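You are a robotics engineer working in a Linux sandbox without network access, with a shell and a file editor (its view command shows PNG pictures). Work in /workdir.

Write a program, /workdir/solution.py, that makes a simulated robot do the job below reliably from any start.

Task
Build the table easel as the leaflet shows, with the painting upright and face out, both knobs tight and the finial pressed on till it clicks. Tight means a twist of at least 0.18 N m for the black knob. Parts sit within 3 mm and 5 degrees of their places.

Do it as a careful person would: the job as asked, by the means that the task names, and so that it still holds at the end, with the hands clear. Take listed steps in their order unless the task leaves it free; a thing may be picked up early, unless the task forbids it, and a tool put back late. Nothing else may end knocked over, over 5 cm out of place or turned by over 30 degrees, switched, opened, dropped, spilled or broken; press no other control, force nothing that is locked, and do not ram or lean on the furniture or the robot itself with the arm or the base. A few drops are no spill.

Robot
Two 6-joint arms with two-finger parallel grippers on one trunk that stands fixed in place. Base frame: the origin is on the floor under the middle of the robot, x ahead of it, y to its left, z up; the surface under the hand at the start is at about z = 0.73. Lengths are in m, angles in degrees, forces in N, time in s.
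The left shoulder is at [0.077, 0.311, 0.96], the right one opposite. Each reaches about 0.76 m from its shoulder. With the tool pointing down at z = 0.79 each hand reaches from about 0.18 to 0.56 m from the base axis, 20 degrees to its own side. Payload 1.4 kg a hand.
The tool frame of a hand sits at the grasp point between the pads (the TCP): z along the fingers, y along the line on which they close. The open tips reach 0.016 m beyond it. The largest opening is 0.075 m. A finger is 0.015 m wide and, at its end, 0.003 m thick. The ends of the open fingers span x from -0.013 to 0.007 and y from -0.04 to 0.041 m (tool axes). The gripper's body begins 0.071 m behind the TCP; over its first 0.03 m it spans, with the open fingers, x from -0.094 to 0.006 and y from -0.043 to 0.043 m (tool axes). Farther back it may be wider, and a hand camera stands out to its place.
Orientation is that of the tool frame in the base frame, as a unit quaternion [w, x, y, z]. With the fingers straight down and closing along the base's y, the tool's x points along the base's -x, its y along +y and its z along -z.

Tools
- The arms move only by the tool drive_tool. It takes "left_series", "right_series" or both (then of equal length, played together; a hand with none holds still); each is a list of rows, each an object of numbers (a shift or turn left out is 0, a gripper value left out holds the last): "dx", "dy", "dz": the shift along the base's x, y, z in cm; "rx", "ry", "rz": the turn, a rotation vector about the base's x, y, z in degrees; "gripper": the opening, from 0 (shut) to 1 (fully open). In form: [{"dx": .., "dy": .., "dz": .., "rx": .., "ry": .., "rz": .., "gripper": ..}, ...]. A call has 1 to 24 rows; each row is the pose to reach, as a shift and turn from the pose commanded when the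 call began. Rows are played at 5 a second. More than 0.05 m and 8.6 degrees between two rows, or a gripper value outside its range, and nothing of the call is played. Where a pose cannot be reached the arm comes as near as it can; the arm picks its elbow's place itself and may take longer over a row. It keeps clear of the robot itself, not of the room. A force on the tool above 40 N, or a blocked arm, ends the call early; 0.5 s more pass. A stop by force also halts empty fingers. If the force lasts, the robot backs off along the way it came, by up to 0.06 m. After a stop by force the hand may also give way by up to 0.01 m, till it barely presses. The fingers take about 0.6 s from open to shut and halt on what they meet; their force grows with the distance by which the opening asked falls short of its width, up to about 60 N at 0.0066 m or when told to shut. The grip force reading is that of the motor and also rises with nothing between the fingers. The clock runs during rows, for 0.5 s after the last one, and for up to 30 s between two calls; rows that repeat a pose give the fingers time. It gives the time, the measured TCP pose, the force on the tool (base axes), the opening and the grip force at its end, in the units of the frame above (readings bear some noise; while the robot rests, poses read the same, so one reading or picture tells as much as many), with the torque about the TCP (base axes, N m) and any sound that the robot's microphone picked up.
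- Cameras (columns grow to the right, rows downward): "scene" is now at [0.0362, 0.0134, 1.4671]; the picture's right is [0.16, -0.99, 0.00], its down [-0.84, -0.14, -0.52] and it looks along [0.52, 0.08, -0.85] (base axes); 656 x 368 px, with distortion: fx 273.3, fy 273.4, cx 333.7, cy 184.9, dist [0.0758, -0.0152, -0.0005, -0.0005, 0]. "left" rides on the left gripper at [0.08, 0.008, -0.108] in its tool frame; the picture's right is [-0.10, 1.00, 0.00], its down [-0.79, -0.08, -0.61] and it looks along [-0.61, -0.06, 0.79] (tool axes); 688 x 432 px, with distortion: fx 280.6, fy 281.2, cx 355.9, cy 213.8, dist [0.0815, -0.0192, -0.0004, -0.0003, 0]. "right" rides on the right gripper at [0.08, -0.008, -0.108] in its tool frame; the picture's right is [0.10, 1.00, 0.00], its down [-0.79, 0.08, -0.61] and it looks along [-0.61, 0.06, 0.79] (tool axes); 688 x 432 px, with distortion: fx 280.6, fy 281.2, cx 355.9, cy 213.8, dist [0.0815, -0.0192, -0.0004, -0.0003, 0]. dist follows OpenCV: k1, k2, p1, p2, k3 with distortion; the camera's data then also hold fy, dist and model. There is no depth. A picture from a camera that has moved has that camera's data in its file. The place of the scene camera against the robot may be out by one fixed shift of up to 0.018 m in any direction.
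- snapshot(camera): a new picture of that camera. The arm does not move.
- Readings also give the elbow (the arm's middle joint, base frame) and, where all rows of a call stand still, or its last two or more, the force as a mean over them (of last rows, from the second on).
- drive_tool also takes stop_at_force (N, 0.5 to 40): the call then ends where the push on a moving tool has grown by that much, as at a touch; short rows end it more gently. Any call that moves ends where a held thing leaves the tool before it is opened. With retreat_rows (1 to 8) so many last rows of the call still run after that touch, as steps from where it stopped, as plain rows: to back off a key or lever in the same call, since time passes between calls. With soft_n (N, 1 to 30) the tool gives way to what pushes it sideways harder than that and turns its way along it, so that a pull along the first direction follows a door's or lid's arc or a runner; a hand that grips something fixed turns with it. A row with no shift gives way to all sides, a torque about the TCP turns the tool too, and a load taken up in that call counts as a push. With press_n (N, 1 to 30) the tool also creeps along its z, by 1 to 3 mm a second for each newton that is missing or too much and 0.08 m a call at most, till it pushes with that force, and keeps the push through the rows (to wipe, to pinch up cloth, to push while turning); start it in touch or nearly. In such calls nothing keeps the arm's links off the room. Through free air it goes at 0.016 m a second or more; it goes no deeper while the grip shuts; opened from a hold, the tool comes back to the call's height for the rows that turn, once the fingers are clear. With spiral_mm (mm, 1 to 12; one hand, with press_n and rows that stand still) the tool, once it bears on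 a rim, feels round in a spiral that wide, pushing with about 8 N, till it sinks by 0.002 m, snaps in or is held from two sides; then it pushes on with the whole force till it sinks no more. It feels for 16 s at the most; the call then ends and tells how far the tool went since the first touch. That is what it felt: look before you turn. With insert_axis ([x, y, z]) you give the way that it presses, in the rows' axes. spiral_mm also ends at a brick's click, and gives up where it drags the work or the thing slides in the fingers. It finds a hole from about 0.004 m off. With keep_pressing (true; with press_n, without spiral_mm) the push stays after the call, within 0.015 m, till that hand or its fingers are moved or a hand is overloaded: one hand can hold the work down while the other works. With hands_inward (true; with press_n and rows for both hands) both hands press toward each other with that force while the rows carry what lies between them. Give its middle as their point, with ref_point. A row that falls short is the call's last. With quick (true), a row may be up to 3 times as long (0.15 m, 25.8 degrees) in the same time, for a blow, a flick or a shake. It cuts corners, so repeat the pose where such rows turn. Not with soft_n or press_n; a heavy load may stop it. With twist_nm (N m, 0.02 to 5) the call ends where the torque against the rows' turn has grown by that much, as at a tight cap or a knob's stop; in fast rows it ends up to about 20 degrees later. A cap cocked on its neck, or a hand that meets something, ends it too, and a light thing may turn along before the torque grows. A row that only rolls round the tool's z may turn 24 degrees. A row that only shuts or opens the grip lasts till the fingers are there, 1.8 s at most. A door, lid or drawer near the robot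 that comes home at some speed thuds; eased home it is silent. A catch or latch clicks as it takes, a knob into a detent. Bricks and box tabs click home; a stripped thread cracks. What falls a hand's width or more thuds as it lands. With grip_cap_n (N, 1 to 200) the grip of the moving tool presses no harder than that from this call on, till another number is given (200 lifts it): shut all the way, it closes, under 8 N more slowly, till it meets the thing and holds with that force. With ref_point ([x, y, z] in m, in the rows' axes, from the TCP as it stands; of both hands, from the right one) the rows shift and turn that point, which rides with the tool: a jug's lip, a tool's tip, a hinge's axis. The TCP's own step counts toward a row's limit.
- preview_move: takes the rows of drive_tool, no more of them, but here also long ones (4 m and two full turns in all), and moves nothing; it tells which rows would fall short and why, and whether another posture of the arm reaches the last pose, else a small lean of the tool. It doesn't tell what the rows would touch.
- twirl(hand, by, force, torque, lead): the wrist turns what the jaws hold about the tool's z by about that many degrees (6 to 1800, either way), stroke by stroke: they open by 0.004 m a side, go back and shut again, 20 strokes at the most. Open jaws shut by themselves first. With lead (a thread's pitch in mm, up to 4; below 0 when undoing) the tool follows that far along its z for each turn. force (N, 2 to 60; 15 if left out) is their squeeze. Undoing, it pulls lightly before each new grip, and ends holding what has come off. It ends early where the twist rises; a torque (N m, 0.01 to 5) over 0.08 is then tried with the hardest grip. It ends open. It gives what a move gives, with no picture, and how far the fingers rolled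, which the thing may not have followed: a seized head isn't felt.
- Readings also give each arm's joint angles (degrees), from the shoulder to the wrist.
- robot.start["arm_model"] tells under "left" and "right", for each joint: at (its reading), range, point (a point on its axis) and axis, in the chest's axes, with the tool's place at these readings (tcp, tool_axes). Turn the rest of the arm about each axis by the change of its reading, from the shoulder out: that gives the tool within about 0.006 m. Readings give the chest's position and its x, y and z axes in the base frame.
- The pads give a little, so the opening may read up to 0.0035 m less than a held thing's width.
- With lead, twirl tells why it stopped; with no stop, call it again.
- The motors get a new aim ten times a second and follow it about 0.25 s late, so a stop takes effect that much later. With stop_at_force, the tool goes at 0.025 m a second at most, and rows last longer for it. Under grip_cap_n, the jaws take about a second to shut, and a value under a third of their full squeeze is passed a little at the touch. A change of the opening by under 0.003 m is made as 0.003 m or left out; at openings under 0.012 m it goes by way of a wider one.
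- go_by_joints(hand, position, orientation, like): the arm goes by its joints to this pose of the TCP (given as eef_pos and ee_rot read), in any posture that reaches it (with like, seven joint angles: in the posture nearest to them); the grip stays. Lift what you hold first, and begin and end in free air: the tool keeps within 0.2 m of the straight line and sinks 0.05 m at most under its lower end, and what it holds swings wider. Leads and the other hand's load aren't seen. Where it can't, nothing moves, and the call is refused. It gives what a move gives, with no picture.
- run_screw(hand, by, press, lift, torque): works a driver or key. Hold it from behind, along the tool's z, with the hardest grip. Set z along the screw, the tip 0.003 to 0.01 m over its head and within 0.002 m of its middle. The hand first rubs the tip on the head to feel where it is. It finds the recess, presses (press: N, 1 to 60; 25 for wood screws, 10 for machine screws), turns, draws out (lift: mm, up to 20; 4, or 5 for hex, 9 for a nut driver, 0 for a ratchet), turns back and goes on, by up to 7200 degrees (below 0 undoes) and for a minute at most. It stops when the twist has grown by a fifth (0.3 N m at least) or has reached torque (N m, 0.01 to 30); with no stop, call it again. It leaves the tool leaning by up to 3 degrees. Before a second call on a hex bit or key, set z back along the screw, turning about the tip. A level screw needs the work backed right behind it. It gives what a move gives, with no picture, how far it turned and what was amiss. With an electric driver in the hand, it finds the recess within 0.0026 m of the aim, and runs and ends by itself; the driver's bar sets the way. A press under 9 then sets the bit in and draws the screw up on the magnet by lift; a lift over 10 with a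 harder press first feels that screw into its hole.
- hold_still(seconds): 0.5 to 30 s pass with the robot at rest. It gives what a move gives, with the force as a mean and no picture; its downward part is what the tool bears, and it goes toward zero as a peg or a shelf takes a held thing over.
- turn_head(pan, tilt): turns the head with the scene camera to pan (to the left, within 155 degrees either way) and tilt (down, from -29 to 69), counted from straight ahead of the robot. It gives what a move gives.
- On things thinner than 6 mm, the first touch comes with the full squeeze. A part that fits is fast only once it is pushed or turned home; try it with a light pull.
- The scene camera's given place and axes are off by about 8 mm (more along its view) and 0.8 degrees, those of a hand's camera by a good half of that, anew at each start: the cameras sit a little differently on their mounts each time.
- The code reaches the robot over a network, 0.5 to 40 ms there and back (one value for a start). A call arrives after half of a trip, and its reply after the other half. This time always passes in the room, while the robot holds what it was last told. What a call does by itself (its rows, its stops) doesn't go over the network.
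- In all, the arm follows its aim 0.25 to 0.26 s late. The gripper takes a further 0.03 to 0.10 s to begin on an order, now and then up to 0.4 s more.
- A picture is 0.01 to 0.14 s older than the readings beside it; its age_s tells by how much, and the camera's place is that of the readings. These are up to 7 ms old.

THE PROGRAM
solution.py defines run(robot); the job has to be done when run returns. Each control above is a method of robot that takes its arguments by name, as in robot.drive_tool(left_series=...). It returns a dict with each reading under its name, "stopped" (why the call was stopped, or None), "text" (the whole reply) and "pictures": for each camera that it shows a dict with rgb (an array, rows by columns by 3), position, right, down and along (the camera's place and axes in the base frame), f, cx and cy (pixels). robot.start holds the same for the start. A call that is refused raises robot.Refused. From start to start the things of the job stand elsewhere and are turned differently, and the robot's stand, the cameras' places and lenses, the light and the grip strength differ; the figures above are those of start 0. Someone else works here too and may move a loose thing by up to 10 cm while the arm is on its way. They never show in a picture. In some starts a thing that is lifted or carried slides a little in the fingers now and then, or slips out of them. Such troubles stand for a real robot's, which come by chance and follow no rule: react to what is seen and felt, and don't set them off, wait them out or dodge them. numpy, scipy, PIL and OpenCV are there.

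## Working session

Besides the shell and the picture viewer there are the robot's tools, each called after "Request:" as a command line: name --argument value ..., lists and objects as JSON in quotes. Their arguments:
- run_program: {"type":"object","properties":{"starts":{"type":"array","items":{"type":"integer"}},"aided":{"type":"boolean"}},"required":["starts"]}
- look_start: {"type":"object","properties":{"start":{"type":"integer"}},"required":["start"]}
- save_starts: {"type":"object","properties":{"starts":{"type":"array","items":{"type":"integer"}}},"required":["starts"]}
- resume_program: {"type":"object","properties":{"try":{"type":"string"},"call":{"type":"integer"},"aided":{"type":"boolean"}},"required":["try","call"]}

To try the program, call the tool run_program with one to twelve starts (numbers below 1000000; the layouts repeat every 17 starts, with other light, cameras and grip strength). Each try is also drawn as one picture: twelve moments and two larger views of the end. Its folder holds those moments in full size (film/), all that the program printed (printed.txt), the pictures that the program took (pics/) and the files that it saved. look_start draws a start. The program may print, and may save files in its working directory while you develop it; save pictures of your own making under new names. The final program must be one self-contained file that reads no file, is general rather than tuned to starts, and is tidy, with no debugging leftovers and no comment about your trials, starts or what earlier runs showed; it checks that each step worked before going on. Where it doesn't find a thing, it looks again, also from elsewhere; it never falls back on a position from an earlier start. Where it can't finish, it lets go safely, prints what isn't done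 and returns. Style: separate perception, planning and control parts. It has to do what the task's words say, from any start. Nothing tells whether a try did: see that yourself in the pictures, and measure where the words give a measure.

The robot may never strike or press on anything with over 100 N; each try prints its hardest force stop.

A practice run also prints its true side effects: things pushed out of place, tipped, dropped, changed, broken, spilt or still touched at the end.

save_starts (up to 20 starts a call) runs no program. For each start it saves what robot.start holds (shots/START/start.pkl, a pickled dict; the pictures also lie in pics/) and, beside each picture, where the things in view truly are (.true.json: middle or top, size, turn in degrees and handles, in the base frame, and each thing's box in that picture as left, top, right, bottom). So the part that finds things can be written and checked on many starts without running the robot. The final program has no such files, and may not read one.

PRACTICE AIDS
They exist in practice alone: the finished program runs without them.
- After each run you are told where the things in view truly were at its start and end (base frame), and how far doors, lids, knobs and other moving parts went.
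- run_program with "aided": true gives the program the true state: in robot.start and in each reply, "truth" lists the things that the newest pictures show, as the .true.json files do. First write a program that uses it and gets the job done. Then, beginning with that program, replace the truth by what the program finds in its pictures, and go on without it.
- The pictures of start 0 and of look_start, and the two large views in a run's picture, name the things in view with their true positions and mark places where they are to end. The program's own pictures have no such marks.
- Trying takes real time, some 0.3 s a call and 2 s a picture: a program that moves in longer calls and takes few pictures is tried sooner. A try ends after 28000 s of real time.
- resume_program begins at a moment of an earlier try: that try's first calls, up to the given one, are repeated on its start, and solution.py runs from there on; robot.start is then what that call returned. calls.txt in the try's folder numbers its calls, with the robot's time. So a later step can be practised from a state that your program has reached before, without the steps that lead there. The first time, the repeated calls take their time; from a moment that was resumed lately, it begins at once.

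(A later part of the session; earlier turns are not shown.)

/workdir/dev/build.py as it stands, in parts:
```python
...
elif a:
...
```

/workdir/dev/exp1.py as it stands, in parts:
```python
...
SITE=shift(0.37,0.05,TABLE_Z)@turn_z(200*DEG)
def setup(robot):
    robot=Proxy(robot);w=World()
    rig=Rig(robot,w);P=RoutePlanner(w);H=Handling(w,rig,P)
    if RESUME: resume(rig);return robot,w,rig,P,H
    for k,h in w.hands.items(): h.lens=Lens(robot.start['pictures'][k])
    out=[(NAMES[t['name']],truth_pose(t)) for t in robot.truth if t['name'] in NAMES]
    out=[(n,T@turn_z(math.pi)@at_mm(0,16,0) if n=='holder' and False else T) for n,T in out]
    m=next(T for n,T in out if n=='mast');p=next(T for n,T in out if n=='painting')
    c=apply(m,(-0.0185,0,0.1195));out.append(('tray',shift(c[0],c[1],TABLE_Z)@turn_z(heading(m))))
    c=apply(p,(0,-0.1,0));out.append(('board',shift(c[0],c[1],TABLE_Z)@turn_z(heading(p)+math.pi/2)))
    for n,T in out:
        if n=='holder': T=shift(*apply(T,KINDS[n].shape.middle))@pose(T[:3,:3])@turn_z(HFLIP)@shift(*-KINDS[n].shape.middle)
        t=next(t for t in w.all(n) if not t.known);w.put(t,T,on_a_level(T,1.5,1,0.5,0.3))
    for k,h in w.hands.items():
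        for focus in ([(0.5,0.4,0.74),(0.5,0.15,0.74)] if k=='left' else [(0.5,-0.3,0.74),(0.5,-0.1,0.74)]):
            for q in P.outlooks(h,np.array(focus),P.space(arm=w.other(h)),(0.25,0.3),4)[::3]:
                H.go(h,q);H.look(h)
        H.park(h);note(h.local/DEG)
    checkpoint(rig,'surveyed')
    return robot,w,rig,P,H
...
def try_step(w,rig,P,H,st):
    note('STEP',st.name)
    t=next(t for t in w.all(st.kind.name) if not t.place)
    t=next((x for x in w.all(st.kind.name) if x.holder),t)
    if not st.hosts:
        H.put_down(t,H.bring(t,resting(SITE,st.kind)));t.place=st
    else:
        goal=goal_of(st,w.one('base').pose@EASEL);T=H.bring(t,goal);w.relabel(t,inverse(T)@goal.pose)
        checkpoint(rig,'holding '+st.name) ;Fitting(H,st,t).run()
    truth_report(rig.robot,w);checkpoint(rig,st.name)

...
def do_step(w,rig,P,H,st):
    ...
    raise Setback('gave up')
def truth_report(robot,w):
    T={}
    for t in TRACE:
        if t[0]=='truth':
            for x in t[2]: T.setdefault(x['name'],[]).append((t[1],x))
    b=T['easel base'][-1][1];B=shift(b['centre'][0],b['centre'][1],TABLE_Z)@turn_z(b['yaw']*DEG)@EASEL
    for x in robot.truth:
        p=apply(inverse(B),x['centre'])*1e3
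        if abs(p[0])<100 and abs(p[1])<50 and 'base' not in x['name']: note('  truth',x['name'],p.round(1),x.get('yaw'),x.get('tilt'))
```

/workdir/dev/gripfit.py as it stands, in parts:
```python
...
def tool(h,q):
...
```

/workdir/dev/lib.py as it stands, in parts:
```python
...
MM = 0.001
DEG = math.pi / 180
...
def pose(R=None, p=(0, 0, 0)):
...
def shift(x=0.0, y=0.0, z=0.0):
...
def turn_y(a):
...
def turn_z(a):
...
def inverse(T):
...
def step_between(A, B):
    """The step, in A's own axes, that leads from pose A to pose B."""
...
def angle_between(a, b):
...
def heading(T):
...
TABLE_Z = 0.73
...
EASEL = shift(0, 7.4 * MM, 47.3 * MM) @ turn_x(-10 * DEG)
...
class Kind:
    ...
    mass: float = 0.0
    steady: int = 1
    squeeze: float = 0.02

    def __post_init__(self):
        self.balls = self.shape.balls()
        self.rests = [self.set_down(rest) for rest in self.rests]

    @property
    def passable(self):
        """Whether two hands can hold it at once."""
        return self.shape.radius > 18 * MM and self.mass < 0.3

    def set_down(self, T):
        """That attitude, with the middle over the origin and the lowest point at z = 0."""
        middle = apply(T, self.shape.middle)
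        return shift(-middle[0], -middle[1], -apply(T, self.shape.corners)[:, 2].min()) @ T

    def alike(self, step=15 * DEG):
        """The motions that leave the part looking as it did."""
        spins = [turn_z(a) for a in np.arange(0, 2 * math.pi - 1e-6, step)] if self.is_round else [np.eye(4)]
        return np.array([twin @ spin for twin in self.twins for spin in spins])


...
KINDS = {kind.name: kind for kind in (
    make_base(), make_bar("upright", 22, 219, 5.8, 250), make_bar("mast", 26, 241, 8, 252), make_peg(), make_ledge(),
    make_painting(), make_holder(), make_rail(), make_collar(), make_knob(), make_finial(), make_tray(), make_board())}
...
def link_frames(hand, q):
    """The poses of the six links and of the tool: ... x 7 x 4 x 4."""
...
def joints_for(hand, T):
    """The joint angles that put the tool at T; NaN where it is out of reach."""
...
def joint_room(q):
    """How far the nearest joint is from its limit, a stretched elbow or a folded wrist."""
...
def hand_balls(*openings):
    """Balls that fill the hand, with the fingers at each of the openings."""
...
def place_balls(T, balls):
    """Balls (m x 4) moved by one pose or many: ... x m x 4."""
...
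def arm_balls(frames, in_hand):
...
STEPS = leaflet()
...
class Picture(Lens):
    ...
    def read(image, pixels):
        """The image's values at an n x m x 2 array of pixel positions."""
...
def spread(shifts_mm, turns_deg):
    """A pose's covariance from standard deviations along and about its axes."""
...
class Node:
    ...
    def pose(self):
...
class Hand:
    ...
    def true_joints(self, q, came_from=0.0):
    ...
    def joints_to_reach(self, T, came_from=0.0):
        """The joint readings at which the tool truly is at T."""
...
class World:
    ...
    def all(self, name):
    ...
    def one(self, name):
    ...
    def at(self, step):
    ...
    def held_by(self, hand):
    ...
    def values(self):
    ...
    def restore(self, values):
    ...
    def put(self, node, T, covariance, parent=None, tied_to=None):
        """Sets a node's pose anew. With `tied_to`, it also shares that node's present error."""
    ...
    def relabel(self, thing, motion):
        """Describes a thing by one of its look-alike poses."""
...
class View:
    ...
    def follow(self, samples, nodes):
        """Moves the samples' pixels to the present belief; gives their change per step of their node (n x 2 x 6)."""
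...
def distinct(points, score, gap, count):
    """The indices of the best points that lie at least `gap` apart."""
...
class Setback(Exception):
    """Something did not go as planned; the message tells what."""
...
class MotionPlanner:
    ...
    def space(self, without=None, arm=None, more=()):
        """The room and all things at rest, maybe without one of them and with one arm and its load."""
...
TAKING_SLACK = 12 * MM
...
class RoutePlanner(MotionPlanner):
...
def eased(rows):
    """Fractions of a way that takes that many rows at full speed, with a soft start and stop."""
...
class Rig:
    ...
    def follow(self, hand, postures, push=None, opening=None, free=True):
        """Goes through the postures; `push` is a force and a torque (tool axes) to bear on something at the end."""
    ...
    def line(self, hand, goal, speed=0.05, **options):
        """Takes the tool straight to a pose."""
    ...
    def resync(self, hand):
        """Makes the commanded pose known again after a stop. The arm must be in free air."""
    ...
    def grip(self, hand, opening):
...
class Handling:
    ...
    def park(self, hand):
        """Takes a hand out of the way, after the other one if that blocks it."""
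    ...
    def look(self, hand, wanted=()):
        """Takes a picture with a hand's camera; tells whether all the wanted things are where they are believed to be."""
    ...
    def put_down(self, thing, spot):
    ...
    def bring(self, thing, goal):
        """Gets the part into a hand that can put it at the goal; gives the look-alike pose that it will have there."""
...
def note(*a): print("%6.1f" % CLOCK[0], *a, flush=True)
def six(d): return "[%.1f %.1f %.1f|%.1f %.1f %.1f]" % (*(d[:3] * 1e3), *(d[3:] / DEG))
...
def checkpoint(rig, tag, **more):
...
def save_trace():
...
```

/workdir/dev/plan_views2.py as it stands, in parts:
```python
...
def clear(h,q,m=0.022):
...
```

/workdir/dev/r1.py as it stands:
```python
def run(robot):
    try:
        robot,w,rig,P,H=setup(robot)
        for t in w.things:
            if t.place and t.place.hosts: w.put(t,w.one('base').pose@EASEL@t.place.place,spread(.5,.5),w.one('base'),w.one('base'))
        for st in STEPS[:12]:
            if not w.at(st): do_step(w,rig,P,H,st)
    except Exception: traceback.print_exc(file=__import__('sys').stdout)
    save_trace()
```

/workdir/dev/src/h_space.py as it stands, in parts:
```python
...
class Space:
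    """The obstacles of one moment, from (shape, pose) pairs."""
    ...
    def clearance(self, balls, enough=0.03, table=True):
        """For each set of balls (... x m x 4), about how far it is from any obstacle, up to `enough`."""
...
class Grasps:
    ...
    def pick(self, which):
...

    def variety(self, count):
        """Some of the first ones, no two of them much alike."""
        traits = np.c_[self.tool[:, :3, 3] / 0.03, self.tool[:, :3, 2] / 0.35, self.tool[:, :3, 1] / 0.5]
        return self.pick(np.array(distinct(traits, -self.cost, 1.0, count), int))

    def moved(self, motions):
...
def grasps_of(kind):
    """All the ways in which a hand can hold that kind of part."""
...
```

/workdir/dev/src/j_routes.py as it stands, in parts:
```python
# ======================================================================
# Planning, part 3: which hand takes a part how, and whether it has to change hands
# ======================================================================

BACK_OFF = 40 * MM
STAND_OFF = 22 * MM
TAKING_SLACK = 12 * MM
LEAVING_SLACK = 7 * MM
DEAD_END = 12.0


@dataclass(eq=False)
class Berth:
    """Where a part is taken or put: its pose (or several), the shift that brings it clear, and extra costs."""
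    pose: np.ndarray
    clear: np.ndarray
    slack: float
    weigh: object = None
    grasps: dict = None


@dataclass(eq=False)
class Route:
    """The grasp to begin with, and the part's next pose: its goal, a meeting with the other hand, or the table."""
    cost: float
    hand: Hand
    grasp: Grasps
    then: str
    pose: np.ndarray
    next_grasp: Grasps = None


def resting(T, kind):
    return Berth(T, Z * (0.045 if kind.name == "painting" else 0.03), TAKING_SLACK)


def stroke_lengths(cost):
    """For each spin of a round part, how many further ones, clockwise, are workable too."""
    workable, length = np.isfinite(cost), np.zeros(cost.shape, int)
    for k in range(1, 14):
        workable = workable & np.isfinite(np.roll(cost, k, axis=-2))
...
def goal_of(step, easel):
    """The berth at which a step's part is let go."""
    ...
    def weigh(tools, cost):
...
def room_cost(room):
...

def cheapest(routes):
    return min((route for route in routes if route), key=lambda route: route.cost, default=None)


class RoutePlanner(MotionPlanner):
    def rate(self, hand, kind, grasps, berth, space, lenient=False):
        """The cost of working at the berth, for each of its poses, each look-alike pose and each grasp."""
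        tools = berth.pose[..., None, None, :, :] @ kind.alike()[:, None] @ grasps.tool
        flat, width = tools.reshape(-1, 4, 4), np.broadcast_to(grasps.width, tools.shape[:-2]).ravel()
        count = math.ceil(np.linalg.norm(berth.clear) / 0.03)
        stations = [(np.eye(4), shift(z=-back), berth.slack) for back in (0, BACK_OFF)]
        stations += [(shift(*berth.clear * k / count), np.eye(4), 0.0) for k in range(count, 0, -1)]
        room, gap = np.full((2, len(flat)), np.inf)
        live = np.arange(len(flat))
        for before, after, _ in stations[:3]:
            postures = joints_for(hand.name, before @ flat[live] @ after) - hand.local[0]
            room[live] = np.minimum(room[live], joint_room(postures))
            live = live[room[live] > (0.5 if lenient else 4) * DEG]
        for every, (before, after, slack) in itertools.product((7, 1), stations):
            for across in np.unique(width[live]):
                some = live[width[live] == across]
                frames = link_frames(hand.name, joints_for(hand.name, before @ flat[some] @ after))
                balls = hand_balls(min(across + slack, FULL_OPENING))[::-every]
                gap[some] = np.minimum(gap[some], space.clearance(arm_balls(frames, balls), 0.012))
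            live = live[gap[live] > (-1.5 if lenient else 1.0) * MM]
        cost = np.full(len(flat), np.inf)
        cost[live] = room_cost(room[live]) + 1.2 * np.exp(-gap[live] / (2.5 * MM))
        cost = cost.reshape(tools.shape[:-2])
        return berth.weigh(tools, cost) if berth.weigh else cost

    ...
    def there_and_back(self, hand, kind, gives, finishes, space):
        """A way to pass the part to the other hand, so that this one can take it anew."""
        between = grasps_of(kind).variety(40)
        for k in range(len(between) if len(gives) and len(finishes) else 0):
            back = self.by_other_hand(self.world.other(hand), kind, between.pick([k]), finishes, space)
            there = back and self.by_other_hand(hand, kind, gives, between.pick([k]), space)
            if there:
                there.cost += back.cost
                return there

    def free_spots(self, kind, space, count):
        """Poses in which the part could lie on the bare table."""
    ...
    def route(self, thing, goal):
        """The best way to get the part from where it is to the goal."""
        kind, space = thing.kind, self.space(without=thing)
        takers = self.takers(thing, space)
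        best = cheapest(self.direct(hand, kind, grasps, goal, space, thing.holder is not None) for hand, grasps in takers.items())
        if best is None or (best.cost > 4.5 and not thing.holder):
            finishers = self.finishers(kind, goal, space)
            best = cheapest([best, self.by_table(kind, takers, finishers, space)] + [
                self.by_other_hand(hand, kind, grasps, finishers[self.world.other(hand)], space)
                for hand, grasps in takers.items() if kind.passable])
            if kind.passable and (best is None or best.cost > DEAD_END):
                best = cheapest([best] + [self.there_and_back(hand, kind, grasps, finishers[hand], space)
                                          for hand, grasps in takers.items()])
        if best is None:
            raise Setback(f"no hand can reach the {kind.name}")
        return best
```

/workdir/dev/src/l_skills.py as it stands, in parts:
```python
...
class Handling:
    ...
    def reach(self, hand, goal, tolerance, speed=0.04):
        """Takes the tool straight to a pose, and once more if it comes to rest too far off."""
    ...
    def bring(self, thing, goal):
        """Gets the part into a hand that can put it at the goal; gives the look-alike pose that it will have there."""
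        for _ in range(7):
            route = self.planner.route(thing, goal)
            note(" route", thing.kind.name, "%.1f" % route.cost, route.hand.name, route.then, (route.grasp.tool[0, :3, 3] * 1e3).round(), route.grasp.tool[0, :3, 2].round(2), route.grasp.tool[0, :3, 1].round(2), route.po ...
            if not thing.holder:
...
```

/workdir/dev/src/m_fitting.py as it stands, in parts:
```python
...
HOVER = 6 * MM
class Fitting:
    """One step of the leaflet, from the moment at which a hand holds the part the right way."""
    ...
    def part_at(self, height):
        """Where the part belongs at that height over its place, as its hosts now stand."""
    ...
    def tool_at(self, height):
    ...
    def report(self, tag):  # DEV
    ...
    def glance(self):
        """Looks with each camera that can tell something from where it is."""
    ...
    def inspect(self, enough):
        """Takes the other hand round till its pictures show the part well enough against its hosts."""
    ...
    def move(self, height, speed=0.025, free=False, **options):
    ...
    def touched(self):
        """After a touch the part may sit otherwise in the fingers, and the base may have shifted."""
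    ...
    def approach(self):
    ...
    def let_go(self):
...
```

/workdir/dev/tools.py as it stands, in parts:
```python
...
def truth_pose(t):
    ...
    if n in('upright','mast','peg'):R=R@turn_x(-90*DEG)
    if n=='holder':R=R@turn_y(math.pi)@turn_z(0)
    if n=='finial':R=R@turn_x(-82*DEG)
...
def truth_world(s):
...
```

View /workdir/runs/016_start0/film.png

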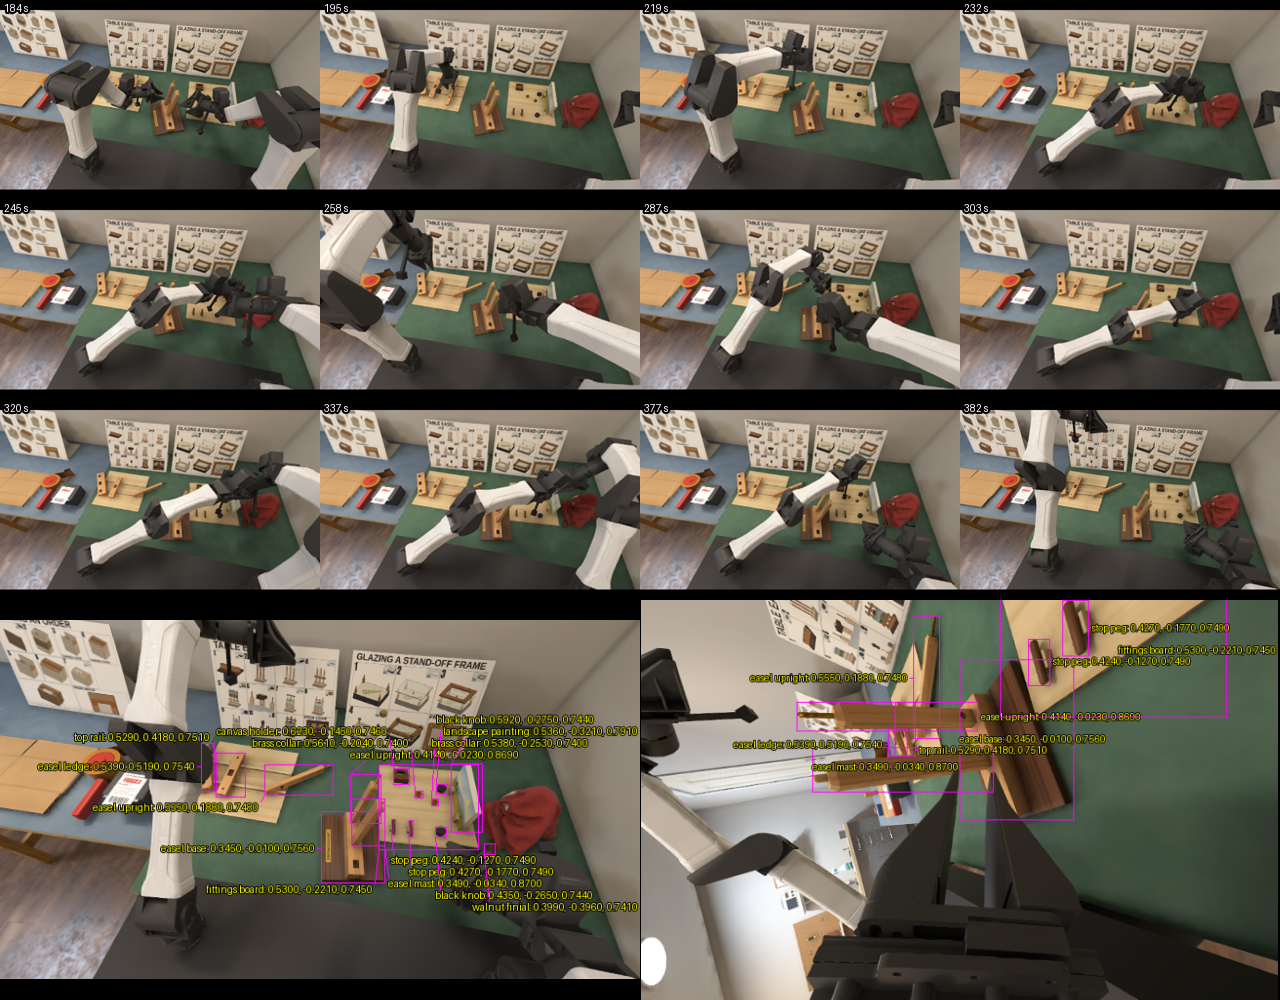

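```bash
cd /workdir/dev
python - <<'EOF'
s=open('src/j_routes.py').read()
s=s.replace('''    grasps: dict = None

''','''    grasps: dict = None

    @property
    def stations(self):
        """The tool's way: (motion in the room, motion in its own axes, slack of the fingers). The first three are its ends."""
        count = math.ceil(np.linalg.norm(self.clear) / 0.03)
        return ([(np.eye(4), shift(z=-back), self.slack) for back in (0, BACK_OFF)]
                + [(shift(*self.clear * k / count), np.eye(4), 0.0) for k in range(count, 0, -1)])

''')
s=s.replace('''        count = math.ceil(np.linalg.norm(berth.clear) / 0.03)
        stations = [(np.eye(4), shift(z=-back), berth.slack) for back in (0, BACK_OFF)]
        stations += [(shift(*berth.clear * k / count), np.eye(4), 0.0) for k in range(count, 0, -1)]
''','''        stations = berth.stations
''')
s=s.replace("cost[live] = room_cost(room[live]) + 1.2 * np.exp(-gap[live] / (2.5 * MM))","cost[live] = room_cost(room[live]) + gap_cost(gap[live])")
s=s.replace('''def cheapest(''','''def gap_cost(gap):
    return 1.2 * np.exp(-gap / (2.5 * MM))


def cheapest(''')
s=s.replace('''        between = grasps_of(kind).variety(40)
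''','''        between, routes = grasps_of(kind).variety(40), []
''').replace('''                there.cost += back.cost
                return there
''','''                there.cost += back.cost
                routes.append(there)
        return cheapest(routes)
''')
open('src/j_routes.py','w').write(s)
open('src/j_site.py','w').write('''# ======================================================================
# Planning, part 4: where to stand the base, so that the short arms reach every step
# ======================================================================

CHANGE_OF_HANDS, CHANGE_OF_GRIP = 3.0, 6.0


class SitePlanner(RoutePlanner):
    def free_sites(self):
        base = self.world.one("base")
        sites = np.array([shift(x, y, TABLE_Z) @ turn_z(yaw) for x in np.arange(0.26, 0.45, 0.02)
                          for y in np.arange(-0.24, 0.25, 0.03) for yaw in np.arange(0, 360, 12) * DEG])
        rim = np.c_[base.shape.skin[:360:3], np.zeros(120)]
        sites = sites[self.space(without=base).clearance(place_balls(sites, rim), table=False) > 0.02]
        return sites[np.linalg.norm(sites[:, :2, 3], axis=1) < 0.47]

    def fetching_costs(self, kind):
        """For each hand and each grasp, what it would cost to get such a part held that way."""
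        grasps, costs = grasps_of(kind), []
        for thing in self.world.all(kind.name):
            direct = np.array([self.rate(hand, kind, grasps, resting(thing.pose, kind), self.space(without=thing)).min(0)
                               for hand in self.world.hands.values()])
            passed = np.where(np.isfinite(direct[::-1].min(1, keepdims=True)) & kind.passable, CHANGE_OF_HANDS, CHANGE_OF_GRIP)
            costs.append(np.minimum(direct, passed))
        return dict(zip(self.world.hands.values(), grasps.cost + np.mean(costs, 0)))

    def reach_costs(self, step, sites, fetching):
        """About what a step would cost at each site, judged by the easel's own parts and the arms' reach."""
        easel, kind, all_grasps = shift(z=TABLE_Z) @ EASEL, step.kind, grasps_of(step.kind)
        berth = goal_of(step, easel)
        built = Space([(earlier.kind.shape, easel @ earlier.place) for earlier in STEPS[:STEPS.index(step)]])
        tools = berth.pose @ kind.alike()[:, None] @ all_grasps.tool
        gap = np.full(tools.shape[:2], np.inf)
        for (before, after, slack), across in itertools.product(berth.stations, np.unique(all_grasps.width)):
            some = (all_grasps.width == across) & (gap > MM)
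            balls = place_balls(before @ tools[some] @ after, hand_balls(across + slack)[::-4])
            gap[some] = np.minimum(gap[some], built.clearance(balls, 0.012))
        tightness = np.where(gap > MM, gap_cost(np.maximum(gap, 0)), np.inf)
        best = np.full(len(sites), np.inf)
        for hand, cost in fetching.items():
            traits = all_grasps.traits
            chosen = np.unique(np.concatenate([
                distinct(traits, -(own + tightness.min(0)), 1.0, 12 if kind.is_round else 50) for own in (cost, all_grasps.cost)]))
            chosen = chosen[np.isfinite(tightness.min(0)[chosen])]
            on_table = (sites @ shift(z=-TABLE_Z))[:, None, None]
            room = np.min([joint_room(joints_for(hand.name, on_table @ (before @ tools[:, chosen] @ after)) - hand.local[0])
                           for before, after, _ in berth.stations[:3]], 0)
            costs = np.where(room > 6 * DEG, room_cost(room) + tightness[:, chosen], np.inf)
            best = np.minimum(best, (berth.weigh(tools[:, chosen], costs) + cost[chosen]).min((1, 2)))
        return best

    def rehearse(self, site):
        """What the routes of all steps would cost with the base at a site."""
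        before, waiting, total = self.world.values(), list(self.world.things), 0.0
        try:
            for step in STEPS:
                goal = goal_of(step, site @ EASEL) if step.hosts else resting(site, step.kind)
                thing, route = self.easiest([thing for thing in waiting if thing.kind is step.kind], goal)
                thing.local = site @ EASEL @ step.place
                waiting.remove(thing)
                total += route.cost
                note("   ", step.name, "%.1f" % route.cost, route.hand.name, route.then)  # DEV
        except Setback as setback:
            note("   ", setback)  # DEV
            total += 100 * len(waiting)
        self.world.restore(before)
        return total

    def site(self):
        """The best pose for the base."""
        sites = self.free_sites()
        costs = np.zeros(len(sites))
        for name in ("ledge", "knob", "peg", "painting", "finial", "upright", "mast", "holder", "rail", "collar"):
            fetching = self.fetching_costs(KINDS[name])
            for step in (step for step in STEPS if step.kind.name == name):
                costs += np.minimum(np.concatenate([self.reach_costs(step, sites, fetching)]), 30)
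                hopeful = np.argsort(costs)[:max(150, len(costs) // 2)]
                sites, costs = sites[hopeful], costs[hopeful]
        traits = np.c_[sites[:, :2, 3] / 0.04, sites[:, :2, 0] / 0.3]
        best = (math.inf, None)
        for count, k in enumerate(distinct(traits, -costs, 1.0, 12)):
            note("  site", sites[k, :2, 3], round(heading(sites[k]) / DEG), "%.1f" % costs[k])  # DEV
            best = min(best, (self.rehearse(sites[k]), sites[k]), key=lambda pair: pair[0])
            if best[0] < costs[k] + 6 or (best[0] < 100 and count >= 3):
                break
        return best[1]
''')
s=open('src/h_space.py').read()
s=s.replace('''    def variety(self, count):
        """Some of the first ones, no two of them much alike."""
        traits = np.c_[self.tool[:, :3, 3] / 0.03, self.tool[:, :3, 2] / 0.35, self.tool[:, :3, 1] / 0.5]
        return self.pick(np.array(distinct(traits, -self.cost, 1.0, count), int))
''','''    @property
    def traits(self):
        return np.c_[self.tool[:, :3, 3] / 0.03, self.tool[:, :3, 2] / 0.35, self.tool[:, :3, 1] / 0.5]

    def variety(self, count):
        """Some of the cheapest ones, no two of them much alike."""
        return self.pick(np.array(distinct(self.traits, -self.cost, 1.0, count), int))
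''')
open('src/h_space.py','w').write(s)
s=open('src/j_routes.py').read()
s=s.replace('''        if best is None:
            raise Setback(f"no hand can reach the {kind.name}")
        return best
''','''        return best

    def easiest(self, things, goal):
        """That one of some like parts which is the easiest to get to the goal, and its route."""
        routes = {thing: self.route(thing, goal) for thing in things}
        best = cheapest(routes.values())
        if best is None:
            raise Setback(f"no hand can reach the {things[0].kind.name}")
        return next(thing for thing in things if routes[thing] is best), best
''').replace('''"""The best way to get the part from where it is to the goal."""''','''"""The best way to get the part from where it is to the goal, or None."""''')
open('src/j_routes.py','w').write(s)
s=open('src/l_skills.py').read()
s=s.replace("route = self.planner.route(thing, goal)","_, route = self.planner.easiest([thing], goal)")
open('src/l_skills.py','w').write(s)
s=open('tools.py').read()
s=s.replace("if n=='holder':R=R@turn_y(math.pi)@turn_z(0)","if n=='holder':R=R@turn_y(math.pi)@turn_z(math.pi)")
open('tools.py','w').write(s)
EOF
python build.py; cat > site3.py <<'EOF'
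from tools import *
import sys
for s in map(int,sys.argv[1:]):
    w=truth_world(s);P=SitePlanner(w);t0=time.time()
    for t in w.things:
        if not t.known: print('missing',t.kind.name);w.put(t,shift(.45,-.3,TABLE_Z+.006)@t.kind.rests[0],spread(1,1))
    print('START',s,len(P.free_sites()));S=P.site();print('==',s,S[:2,3],heading(S)/DEG,time.time()-t0)
EOF
python site3.py 0
```

```text
2305 lines
START 0 415
   0.0   site [0.42 0.06] -168 28.0
   0.0     base 0.3 left goal
   0.0     mast 0.7 left goal
   0.0     left upright 0.8 left goal
   0.0     right upright 0.9 left goal
   0.0     left peg 1.6 left goal
   0.0     right peg 1.5 right goal
   0.0     ledge 8.9 left other hand
   0.0     painting 0.7 right goal
   0.0     holder 6.0 right other hand
   0.0     rail 0.9 left goal
   0.0     left collar 2.5 right goal
   0.0     right collar 2.5 right goal
   0.0     left knob 4.0 right goal
   0.0     right knob 3.2 right goal
   0.0     finial 2.5 right goal
   0.0   site [0.3  0.03] 180 30.0
   0.0     base 2.1 left goal
   0.0     mast 0.9 left goal
   0.0     left upright 0.9 left goal
   0.0     right upright 4.2 left other hand
   0.0     left peg 1.6 left goal
   0.0     right peg 1.9 left goal
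   0.0     ledge 8.5 left other hand
   0.0     painting 0.8 right goal
   0.0     holder 5.5 right other hand
   0.0     rail 0.9 left goal
   0.0     left collar 2.5 right goal
   0.0     right collar 2.5 right goal
   0.0     left knob 3.0 right goal
   0.0     right knob 2.8 right goal
   0.0     finial 2.4 right goal
   0.0   site [0.36 0.09] -168 30.0
   0.0     base 0.3 left goal
   0.0     mast 0.9 left goal
   0.0     left upright 0.9 left goal
   0.0     right upright 4.4 left other hand
   0.0     left peg 1.6 left goal
   0.0     right peg 1.7 left goal
   0.0     ledge 16.7 left table
   0.0     painting 0.8 right goal
   0.0     holder 5.4 right other hand
   0.0     rail 0.9 left goal
   0.0     left collar 2.5 right goal
   0.0     right collar 2.5 right goal
   0.0     left knob 3.6 right goal
   0.0     right knob 3.1 right goal
   0.0     finial 2.6 right goal
   0.0   site [0.38 0.06] 180 30.2
   0.0     base 0.3 left goal
   0.0     mast 1.1 left goal
   0.0     left upright 2.1 left goal
   0.0     right upright 1.0 left goal
   0.0     left peg 1.6 left goal
   0.0     right peg 1.6 left goal
   0.0     ledge 9.1 left other hand
   0.0     painting 0.8 right goal
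   0.0     holder 5.3 right other hand
   0.0     rail 0.8 left goal
   0.0     left collar 2.5 right goal
   0.0     right collar 2.5 right goal
   0.0     left knob 3.5 right goal
   0.0     right knob 3.0 right goal
   0.0     finial 2.4 right goal
== 0 [0.42 0.06] -168.0 19.92104721069336
```

```bash
cd /workdir/dev; cat > site3.py <<'EOF'
from tools import *
import sys,lib
for s in map(int,sys.argv[1:]):
    w=truth_world(s);P=SitePlanner(w);t0=time.time();L=[];lib.note=lambda *a:L.append(a);miss=[]
    for t in w.things:
        if not t.known: miss.append(t.kind.name);w.put(t,shift(.45,w.one('board').pose[1,3]-0.03*len(miss),TABLE_Z+.006)@t.kind.rests[0],spread(1,1))
    n=len(P.free_sites());S=P.site();L.clear();c=P.rehearse(S);b=w.one('base').pose
    print(s,'base',b[:2,3],round(heading(b)/DEG),'n',n,miss,'site',S[:2,3],round(heading(S)/DEG),'%.0f %.0fs'%(c,time.time()-t0),'\n     ',' '.join(a[1].split()[-1][:4]+':'+a[2]+a[3][0]+{'goal':'','other hand':'H','table':'T'}[a[4]] if len(a)>2 else str(a[1]) for a in L),flush=True)
EOF
(python site3.py 0 1 2 3 4 5 6 7 8 > /tmp/a.txt 2>&1 &  python site3.py 9 10 11 12 13 14 15 16 > /tmp/b.txt 2>&1; wait); cat /tmp/a.txt /tmp/b.txt
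```

```text
0 base [0.54 0.11] -178 n 415 [] site [0.42 0.06] -168 37 45s 
      base:0.3l mast:0.7l upri:0.8l upri:0.9l peg:1.6l peg:1.5r ledg:8.9lH pain:0.7r hold:6.0rH rail:0.9l coll:2.5r coll:2.5r knob:4.0r knob:3.2r fini:2.5r
1 base [0.52 0.06] 80 n 335 ['knob'] site [0.42 0.06] -168 37 39s 
      base:0.3l mast:0.8l upri:0.9l upri:1.0l peg:1.6l peg:1.5r ledg:7.7lH pain:0.7r hold:6.0rH rail:0.9l coll:2.5l coll:2.5r knob:4.1r knob:3.2r fini:2.6r
2 base [0.53 0.  ] 9 n 1010 [] site [0.4 0. ] 180 45 48s 
      base:1.9lT mast:1.3l upri:1.5l upri:4.9lH peg:1.7l peg:1.6r ledg:9.5lH pain:0.7r hold:5.9rH rail:0.9l coll:2.5r coll:2.6r knob:3.3r knob:3.2r fini:3.3r
3 base [0.41 0.16] 179 n 177 [] site [0.28 0.12] 180 52 50s 
      base:0.1l mast:2.5l upri:2.3l upri:4.1lH peg:1.5l peg:2.2l ledg:15.8lT pain:0.9r hold:4.9rH rail:1.4l coll:2.5r coll:2.5r knob:3.2r knob:3.9r fini:3.8r
4 base [ 0.47 -0.03] -74 n 439 [] site [ 0.38 -0.03] 180 37 46s 
      base:0.7r mast:0.7l upri:0.8l upri:0.7l peg:2.0l peg:1.6r ledg:8.8lH pain:0.7r hold:6.0rH rail:1.1l coll:2.5r coll:2.6r knob:3.0r knob:2.9r fini:3.2r
5 base [0.5  0.07] -80 n 430 [] site [0.32 0.06] 168 340 111s 
      base:2.9l mast:2.2l upri:2.2l upri:2.2l peg:1.8l peg:1.8l ledg:10.1lH pain:0.9r hold:5.1rH rail:0.7l coll:2.5r coll:2.5r knob:2.8r knob:2.6r no hand can reach the finial
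6 base [0.55 0.1 ] 2 n 718 [] site [0.4  0.06] 180 38 53s 
      base:1.9lT mast:0.8l upri:0.8l upri:0.8l peg:1.6l peg:1.6r ledg:9.1lH pain:0.8r hold:6.0rH rail:0.9l coll:2.6r coll:2.6l knob:3.6r knob:3.0r fini:1.8r
7 base [0.51 0.11] 6 n 369 [] site [0.42 0.06] -168 41 48s 
      base:2.0lT mast:0.7l upri:0.8l upri:0.9l peg:1.6l peg:1.5r ledg:10.4lH pain:0.7r hold:6.0rH rail:0.9l coll:2.6r coll:2.6l knob:4.0r knob:3.2r fini:2.5r
8 base [0.45 0.08] -86 n 397 [] site [0.4  0.06] -168 1107 37s 
      base:0.4r mast:1.3l upri:1.0l upri:1.3l peg:1.5l peg:1.6l no hand can reach the ledge
9 base [ 0.48 -0.13] -93 n 423 [] site [ 0.36 -0.12] 120 42 59s 
      base:0.3r mast:3.6lH upri:4.0lH upri:3.8lH peg:1.8r peg:1.8r ledg:8.5lH pain:1.2r hold:4.7rH rail:0.9l coll:2.5r coll:2.6r knob:2.3r knob:2.4r fini:1.6r
10 base [0.47 0.02] 100 n 1013 [] site [0.3 0. ] 168 51 54s 
      base:0.2l mast:2.8l upri:4.0lH upri:4.0lH peg:3.9rH peg:3.9rH ledg:11.7lH pain:0.8r hold:5.1rH rail:1.3l coll:2.5r coll:2.5r knob:2.9r knob:2.9r fini:2.3r
11 base [0.54 0.04] -88 n 1025 [] site [ 0.34 -0.03] 168 49 53s 
      base:2.4lT mast:2.6l upri:2.4l upri:2.4l peg:4.0rH peg:2.1r ledg:11.5lH pain:0.8r hold:5.3rH rail:0.8l coll:2.5r coll:2.5r knob:2.9r knob:3.1r fini:3.2r
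12 base [0.45 0.02] -86 n 267 [] site [0.38 0.  ] 180 38 50s 
      base:0.4r mast:0.8l upri:1.0l upri:1.2l peg:1.5l peg:1.6r ledg:9.0lH pain:0.7r hold:5.9rH rail:2.2l coll:2.6r coll:2.6r knob:3.3r knob:2.7r fini:1.9r
13 base [ 0.46 -0.03] -88 n 290 [] site [ 0.4  -0.03] 180 40 60s 
      base:0.4r mast:1.0l upri:1.5l upri:4.2rH peg:1.6l peg:1.7r ledg:8.4lH pain:0.7r hold:5.9rH rail:1.1l coll:2.5r coll:2.6r knob:3.4r knob:2.9r fini:2.4r
14 base [0.5  0.07] -90 n 280 ['collar'] site [0.4  0.06] -168 39 35s 
      base:0.4r mast:1.1l upri:1.1l upri:1.5l peg:1.7l peg:1.6r ledg:9.2lH pain:0.7r hold:6.9rH rail:0.9l coll:2.5r coll:2.5r knob:3.7r knob:3.2r fini:1.8r
15 base [0.39 0.16] 13 n 190 [] site [0.28 0.09] -96 84 47s 
      base:0.1l mast:3.7lH upri:4.8lH upri:3.9lH peg:15.8lT peg:16.3rT ledg:4.7lH pain:0.7r hold:15.6rT rail:1.5l coll:2.6l coll:2.9l knob:3.8l knob:3.2r fini:4.2r
16 base [0.47 0.08] -100 n 617 ['knob'] site [0.38 0.03] 180 334 114s 
      base:0.3r mast:0.9l upri:1.0l upri:0.9l peg:1.7l peg:1.6r ledg:8.9lH pain:0.8r hold:5.4rH rail:0.8l coll:2.6r coll:2.5r knob:3.3r knob:2.9r no hand can reach the finial
```

```bash
cd /workdir/dev; python - <<'EOF'
s=open('src/m_fitting.py').read()
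s+='''

class Pegging(Fitting):
    """A peg has no stop: it is slid to its depth by eye."""

    def slide_home(self):
        self.move(3 * MM, 0.04)
        for _ in range(6):
            self.touched()
            self.glance()
            self.inspect(0.7 * MM)
            if abs(self.height) < 0.8 * MM:
                return
            self.move(0.0, 0.015)
        raise Setback(f"the {self.step.name} does not come to its depth")


class Screwing(Fitting):
    """A knob is turned on, stroke by stroke, about the stud's axis."""

    def tool_spun(self, height, spin):
        return self.part_at(height) @ turn_z(spin) @ inverse(self.thing.local)

    def spins(self):
        """The longest clockwise series of spins that the arm can go through."""
        spins = np.arange(0, -720, -6) * DEG
        postures = self.hand.joints_to_reach(np.array([self.tool_spun(self.step.travel / 2, spin) for spin in spins]))
        good = joint_room(postures) > 7 * DEG
        space = self.planner.space(without=self.thing, arm=self.watcher)
        balls = hand_balls(self.thing.width + TAKING_SLACK)
        good[good] = space.clearance(arm_balls(link_frames(self.hand.name, self.hand.true_joints(postures[good])), balls)) > 3 * MM
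        runs = [list(run) for is_good, run in itertools.groupby(range(len(spins)), good.item) if is_good]
        return spins[max(runs, key=len)[:32]]

    def stroke(self, spins, height, **options):
        way = np.interp(eased(len(spins)), np.linspace(0, 1, len(spins)), spins)
        self.rig.follow(self.hand, self.hand.joints_to_reach(np.array([self.tool_spun(height, spin) for spin in way])), free=False, **options)
        miss = step_between(self.tool_spun(height, spins[-1]) @ self.thing.local, self.hand.pose @ self.thing.local)
        note("  stroke", six(miss), "T", np.array(self.rig.reply[self.hand.name + "_torque"]) @ self.out, "F", self.rig.reply[self.hand.name + "_wrist_force"], self.hand.opening)  # DEV
        return miss

    def run(self):
        self.world.relabel(self.thing, turn_z(-self.spins()[0]))
        self.approach()
        self.move(self.step.travel + HOVER, free=True)
        self.move(self.step.travel - 4 * MM)
        self.touched()
        self.glance()
        self.inspect(0.5 * MM)
        checkpoint(self.rig, "knob on stud")  # DEV
        spins = self.spins()
        note("spins", spins[[0, -1]] / DEG, "tilt", angle_between(self.hand.pose[:3, 2], -self.out) / DEG)
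        height = self.height
        for k in range(KNOB_STROKES):
            miss = self.stroke(spins, height - 1.5 * MM)
            self.touched()
            self.handling.look(self.watcher, [self.thing] + self.hosts)
            self.report("stroke %d" % k)
            height = self.height
            truth_report(self.rig.robot, self.world, "knob")
            if miss[5] > 4 * DEG:
                break
            self.rig.grip(self.hand, self.thing.width + TAKING_SLACK)
            self.stroke(spins[::-1], height)
            self.rig.grip(self.hand, 0.0)
        self.let_go()


class Pressing(Fitting):
    """The finial is pushed on till it clicks."""

    def slide_home(self):
        for force in (5, 10, 15, 20, 25, 30):
            T = self.tool_at(self.height - MM)
            along = -T[:3, :3].T @ self.out * force
            self.rig.line(self.hand, T, 0.02, free=False, push=np.r_[along, np.cross(self.thing.local[:3, 3], along)])
            self.touched()
            self.handling.look(self.watcher, [self.thing] + self.hosts)
            self.report("push %d" % force)
            truth_report(self.rig.robot, self.world, "finial")
            if self.height < 0.8 * MM:
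                break
        self.rig.line(self.hand, self.hand.pose, 0.02, free=False)


KNOB_STROKES = 30
FITTINGS = {"peg": Pegging, "knob": Screwing, "finial": Pressing}
'''
open('src/m_fitting.py','w').write(s)
s=open('exp1.py').read()
s=s.replace("P=RoutePlanner(w)","P=SitePlanner(w)")
s=s.replace("""    t=next(t for t in w.all(st.kind.name) if not t.place)
    t=next((x for x in w.all(st.kind.name) if x.holder),t)
    if not st.hosts:
        H.put_down(t,H.bring(t,resting(SITE,st.kind)));t.place=st
    else:
        goal=goal_of(st,w.one('base').pose@EASEL);T=H.bring(t,goal);w.relabel(t,inverse(T)@goal.pose)
        checkpoint(rig,'holding '+st.name) ;Fitting(H,st,t).run()
""","""    for h in list(rig.adrift):
        if not w.held_by(h): H.park(h);q0=h.q.copy();rig.resync(h);note('resync',(h.q-q0)/DEG)
    ts=[x for x in w.all(st.kind.name) if x.holder] or [t for t in w.all(st.kind.name) if not t.place]
    if not st.hosts:
        t=ts[0];H.put_down(t,H.bring(t,resting(P.site(),st.kind)));t.place=st
    else:
        goal=goal_of(st,w.one('base').pose@EASEL);t=P.easiest(ts,goal)[0];T=H.bring(t,goal);w.relabel(t,inverse(T)@goal.pose)
        checkpoint(rig,'holding '+st.name) ;FITTINGS.get(st.kind.name,Fitting)(H,st,t).run()
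""")
s=s.replace("def truth_report(robot,w):","def truth_report(robot,w,only=''):").replace("and 'base' not in x['name']:","and 'base' not in x['name'] and only in x['name']:").replace("truth_report(rig.robot,w);checkpoint","truth_report(rig.robot,w,st.kind.name);checkpoint")
open('exp1.py','w').write(s)
open('r1.py','w').write('''def run(robot):
    try:
        robot,w,rig,P,H=setup(robot)
        for st in STEPS:
            if not w.at(st): do_step(w,rig,P,H,st)
    except Exception: traceback.print_exc(file=__import__('sys').stdout)
    save_trace()
''')
EOF
python build.py exp1.py r1.py
```

```text
2392 lines
```

Request:
run_program --starts '[4]' --aided true

```text
start 4: the program ran to its end; ended at 516 s after 282 calls; force stops 0; side effects: te peg is still touched; picture: runs/017_start4/film.png
truly, at the start (base frame, m): easel base middle [0.475, -0.034, 0.756], turned -74.0 degrees; easel upright middle [0.516, 0.144, 0.752], turned -95.0 degrees; stop peg middle [0.433, -0.209, 0.749], turned -90.0 degrees; brass collar middle [0.378, -0.316, 0.737], turned 0.0 degrees; easel upright middle [0.52, 0.198, 0.752], turned -95.0 degrees; stop peg middle [0.433, -0.259, 0.749], turned -90.0 degrees; brass collar middle [0.549, -0.368, 0.74], turned 132.0 degrees; easel mast middle [0.526, 0.254, 0.752], turned -95.0 degrees; easel ledge middle [0.494, 0.398, 0.754], turned -8.0 degrees; top rail middle [0.525, 0.317, 0.751], turned -5.0 degrees; landscape painting middle [0.533, -0.409, 0.791], turned 180.0 degrees; canvas holder middle [0.63, -0.239, 0.746], turned 90.0 degrees; black knob middle [0.588, -0.324, 0.744], turned -165.0 degrees; black knob middle [0.374, -0.23, 0.741], turned 128.0 degrees; walnut finial middle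 [0.574, -0.227, 0.747], turned -167.0 degrees; shipping label middle [0.383, 0.561, 0.805], turned -90.0 degrees
truly, at the end (base frame, m): easel base middle [0.414, 0.0, 0.756], turned 180.0 degrees; easel upright middle [0.479, -0.026, 0.869], turned 180.0 degrees; stop peg middle [0.48, -0.013, 0.799], turned 172.0 degrees; easel upright middle [0.347, -0.025, 0.869], turned 180.0 degrees; stop peg middle [0.347, 0.019, 0.805], turned -24.0 degrees; brass collar middle [0.551, -0.371, 0.74], turned 131.0 degrees; easel mast middle [0.413, -0.025, 0.87], turned 180.0 degrees; easel ledge middle [0.494, 0.398, 0.754], turned -8.0 degrees; top rail middle [0.525, 0.317, 0.751], turned -5.0 degrees; landscape painting middle [0.535, -0.411, 0.791], turned 180.0 degrees; canvas holder middle [0.634, -0.242, 0.746], turned 90.0 degrees; black knob middle [0.59, -0.327, 0.744], turned -165.0 degrees; walnut finial middle [0.576, -0.226, 0.747], turned 124.0 degrees; ribbed parts board middle [0.521, 0.272, 0.737], turned -95.0 degrees; fittings board middle [0.536, -0.311, 0.745], turned -91.0 degrees; easel leaflet middle [0.831, 0.23, 0.863], turned -89.0 degrees
.6]
 494.1   outlook 2.75 -> 1.84
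 497.0   move to 0.0: height 11.4 off [[-1.7, 0.0, 1.6]] rot [-2.2  0.5  1. ] sd 2.79 F [-3.6, 4.0, 5.2]
 497.0   look right #272 4 bad: ['base', 'upright', 'mast'] [('peg', True, '[-5.4 4.1 1.5|0.3 -1.4 -0.1]'), ('upright', False, '[-0.4 0.7 0.1|-0.0 0.1 -0.4]')]
 497.0   look left #273 8 bad: [] [('peg', True, '[-1.8 2.0 -5.6|2.2 2.9 0.1]'), ('upright', True, '[0.1 -0.1 0.1|0.0 -0.1 0.3]')]
 497.0   seen height 16.5 off [[-7.8, -0.0, -3.4]] rot [ 0.3  0.6 -0.5] sd 2.10 F [-3.6, 4.0, 5.2]
 497.0   outlook 2.10 -> 1.09
 503.0   look left #275 6 bad: ['peg'] [('peg', False, '[-0.4 0.2 -0.1|0.0 -0.1 0.0]'), ('upright', True, '[-0.5 -0.0 -0.2|-0.0 0.0 0.1]')]
 503.0   seen height 16.6 off [[-8.2, -0.0, -3.8]] rot [ 0.2  0.6 -0.5] sd 8.36 F [-0.9, 2.8, 4.3]
 503.0   outlook 8.36 -> 1.61
 506.2   move to 0.0: height 15.0 off [[-4.3, 0.0, 1.4]] rot [-3.3  0.3  1.1] sd 8.36 F [2.9, 9.6, -3.6]
 506.2   look right #277 4 bad: ['base', 'upright', 'mast'] [('peg', True, '[-2.3 3.6 5.5|-1.4 0.4 -0.1]'), ('upright', False, '[-0.4 0.7 0.2|-0.0 0.1 -0.4]')]
 506.2   look left #278 6 bad: [] [('peg', None, '[-0.1 -0.1 -0.3|0.1 -0.0 0.1]'), ('upright', True, '[-0.2 -0.1 0.2|0.0 0.1 0.1]')]
 506.2   seen height 10.7 off [[-6.4, -0.0, -3.2]] rot [-4.5  0.2  0.9] sd 6.38 F [2.9, 9.6, -3.6]
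 506.2   outlook 6.38 -> 1.10
 513.1   look left #281 6 bad: ['board'] [('peg', True, '[0.9 -0.0 -0.6|-0.2 -0.1 0.1]'), ('upright', True, '[0.5 -1.0 -0.6|-0.1 -0.2 0.1]')]
 513.1   seen height 10.2 off [[-5.8, -0.0, -2.6]] rot [-4.7  0.4  1. ] sd 1.26 F [2.8, 9.0, -3.6]
 513.1   outlook 1.26 -> 0.89
 515.6   move to 0.0: height 10.1 off [[-3.6, 0.0, 1.1]] rot [-2.3  0.3  0.7] sd 1.35 F [-0.7, -6.2, 3.8]
Traceback (most recent call last):
  File "solution.py", line 2521, in run
    if not w.at(st): do_step(w,rig,P,H,st)
                     ~~~~~~~^^^^^^^^^^^^^^
  File "solution.py", line 2503, in do_step
    try: return try_step(w,rig,P,H,st)
                ~~~~~~~~^^^^^^^^^^^^^^
  File "solution.py", line 2483, in try_step
    checkpoint(rig,'holding '+st.name) ;FITTINGS.get(st.kind.name,Fitting)(H,st,t).run()
                                        ~~~~~~~~~~~~~~~~~~~~~~~~~~~~~~~~~~~~~~~~~~~~~~^^
  File "solution.py", line 2304, in run
    self.slide_home()
    ~~~~~~~~~~~~~~~^^
  File "solution.py", line 2320, in slide_home
    raise Setback(f"the {self.step.name} does not come to its depth")
<run_path>.Setback: the right peg does not come to its depth
```

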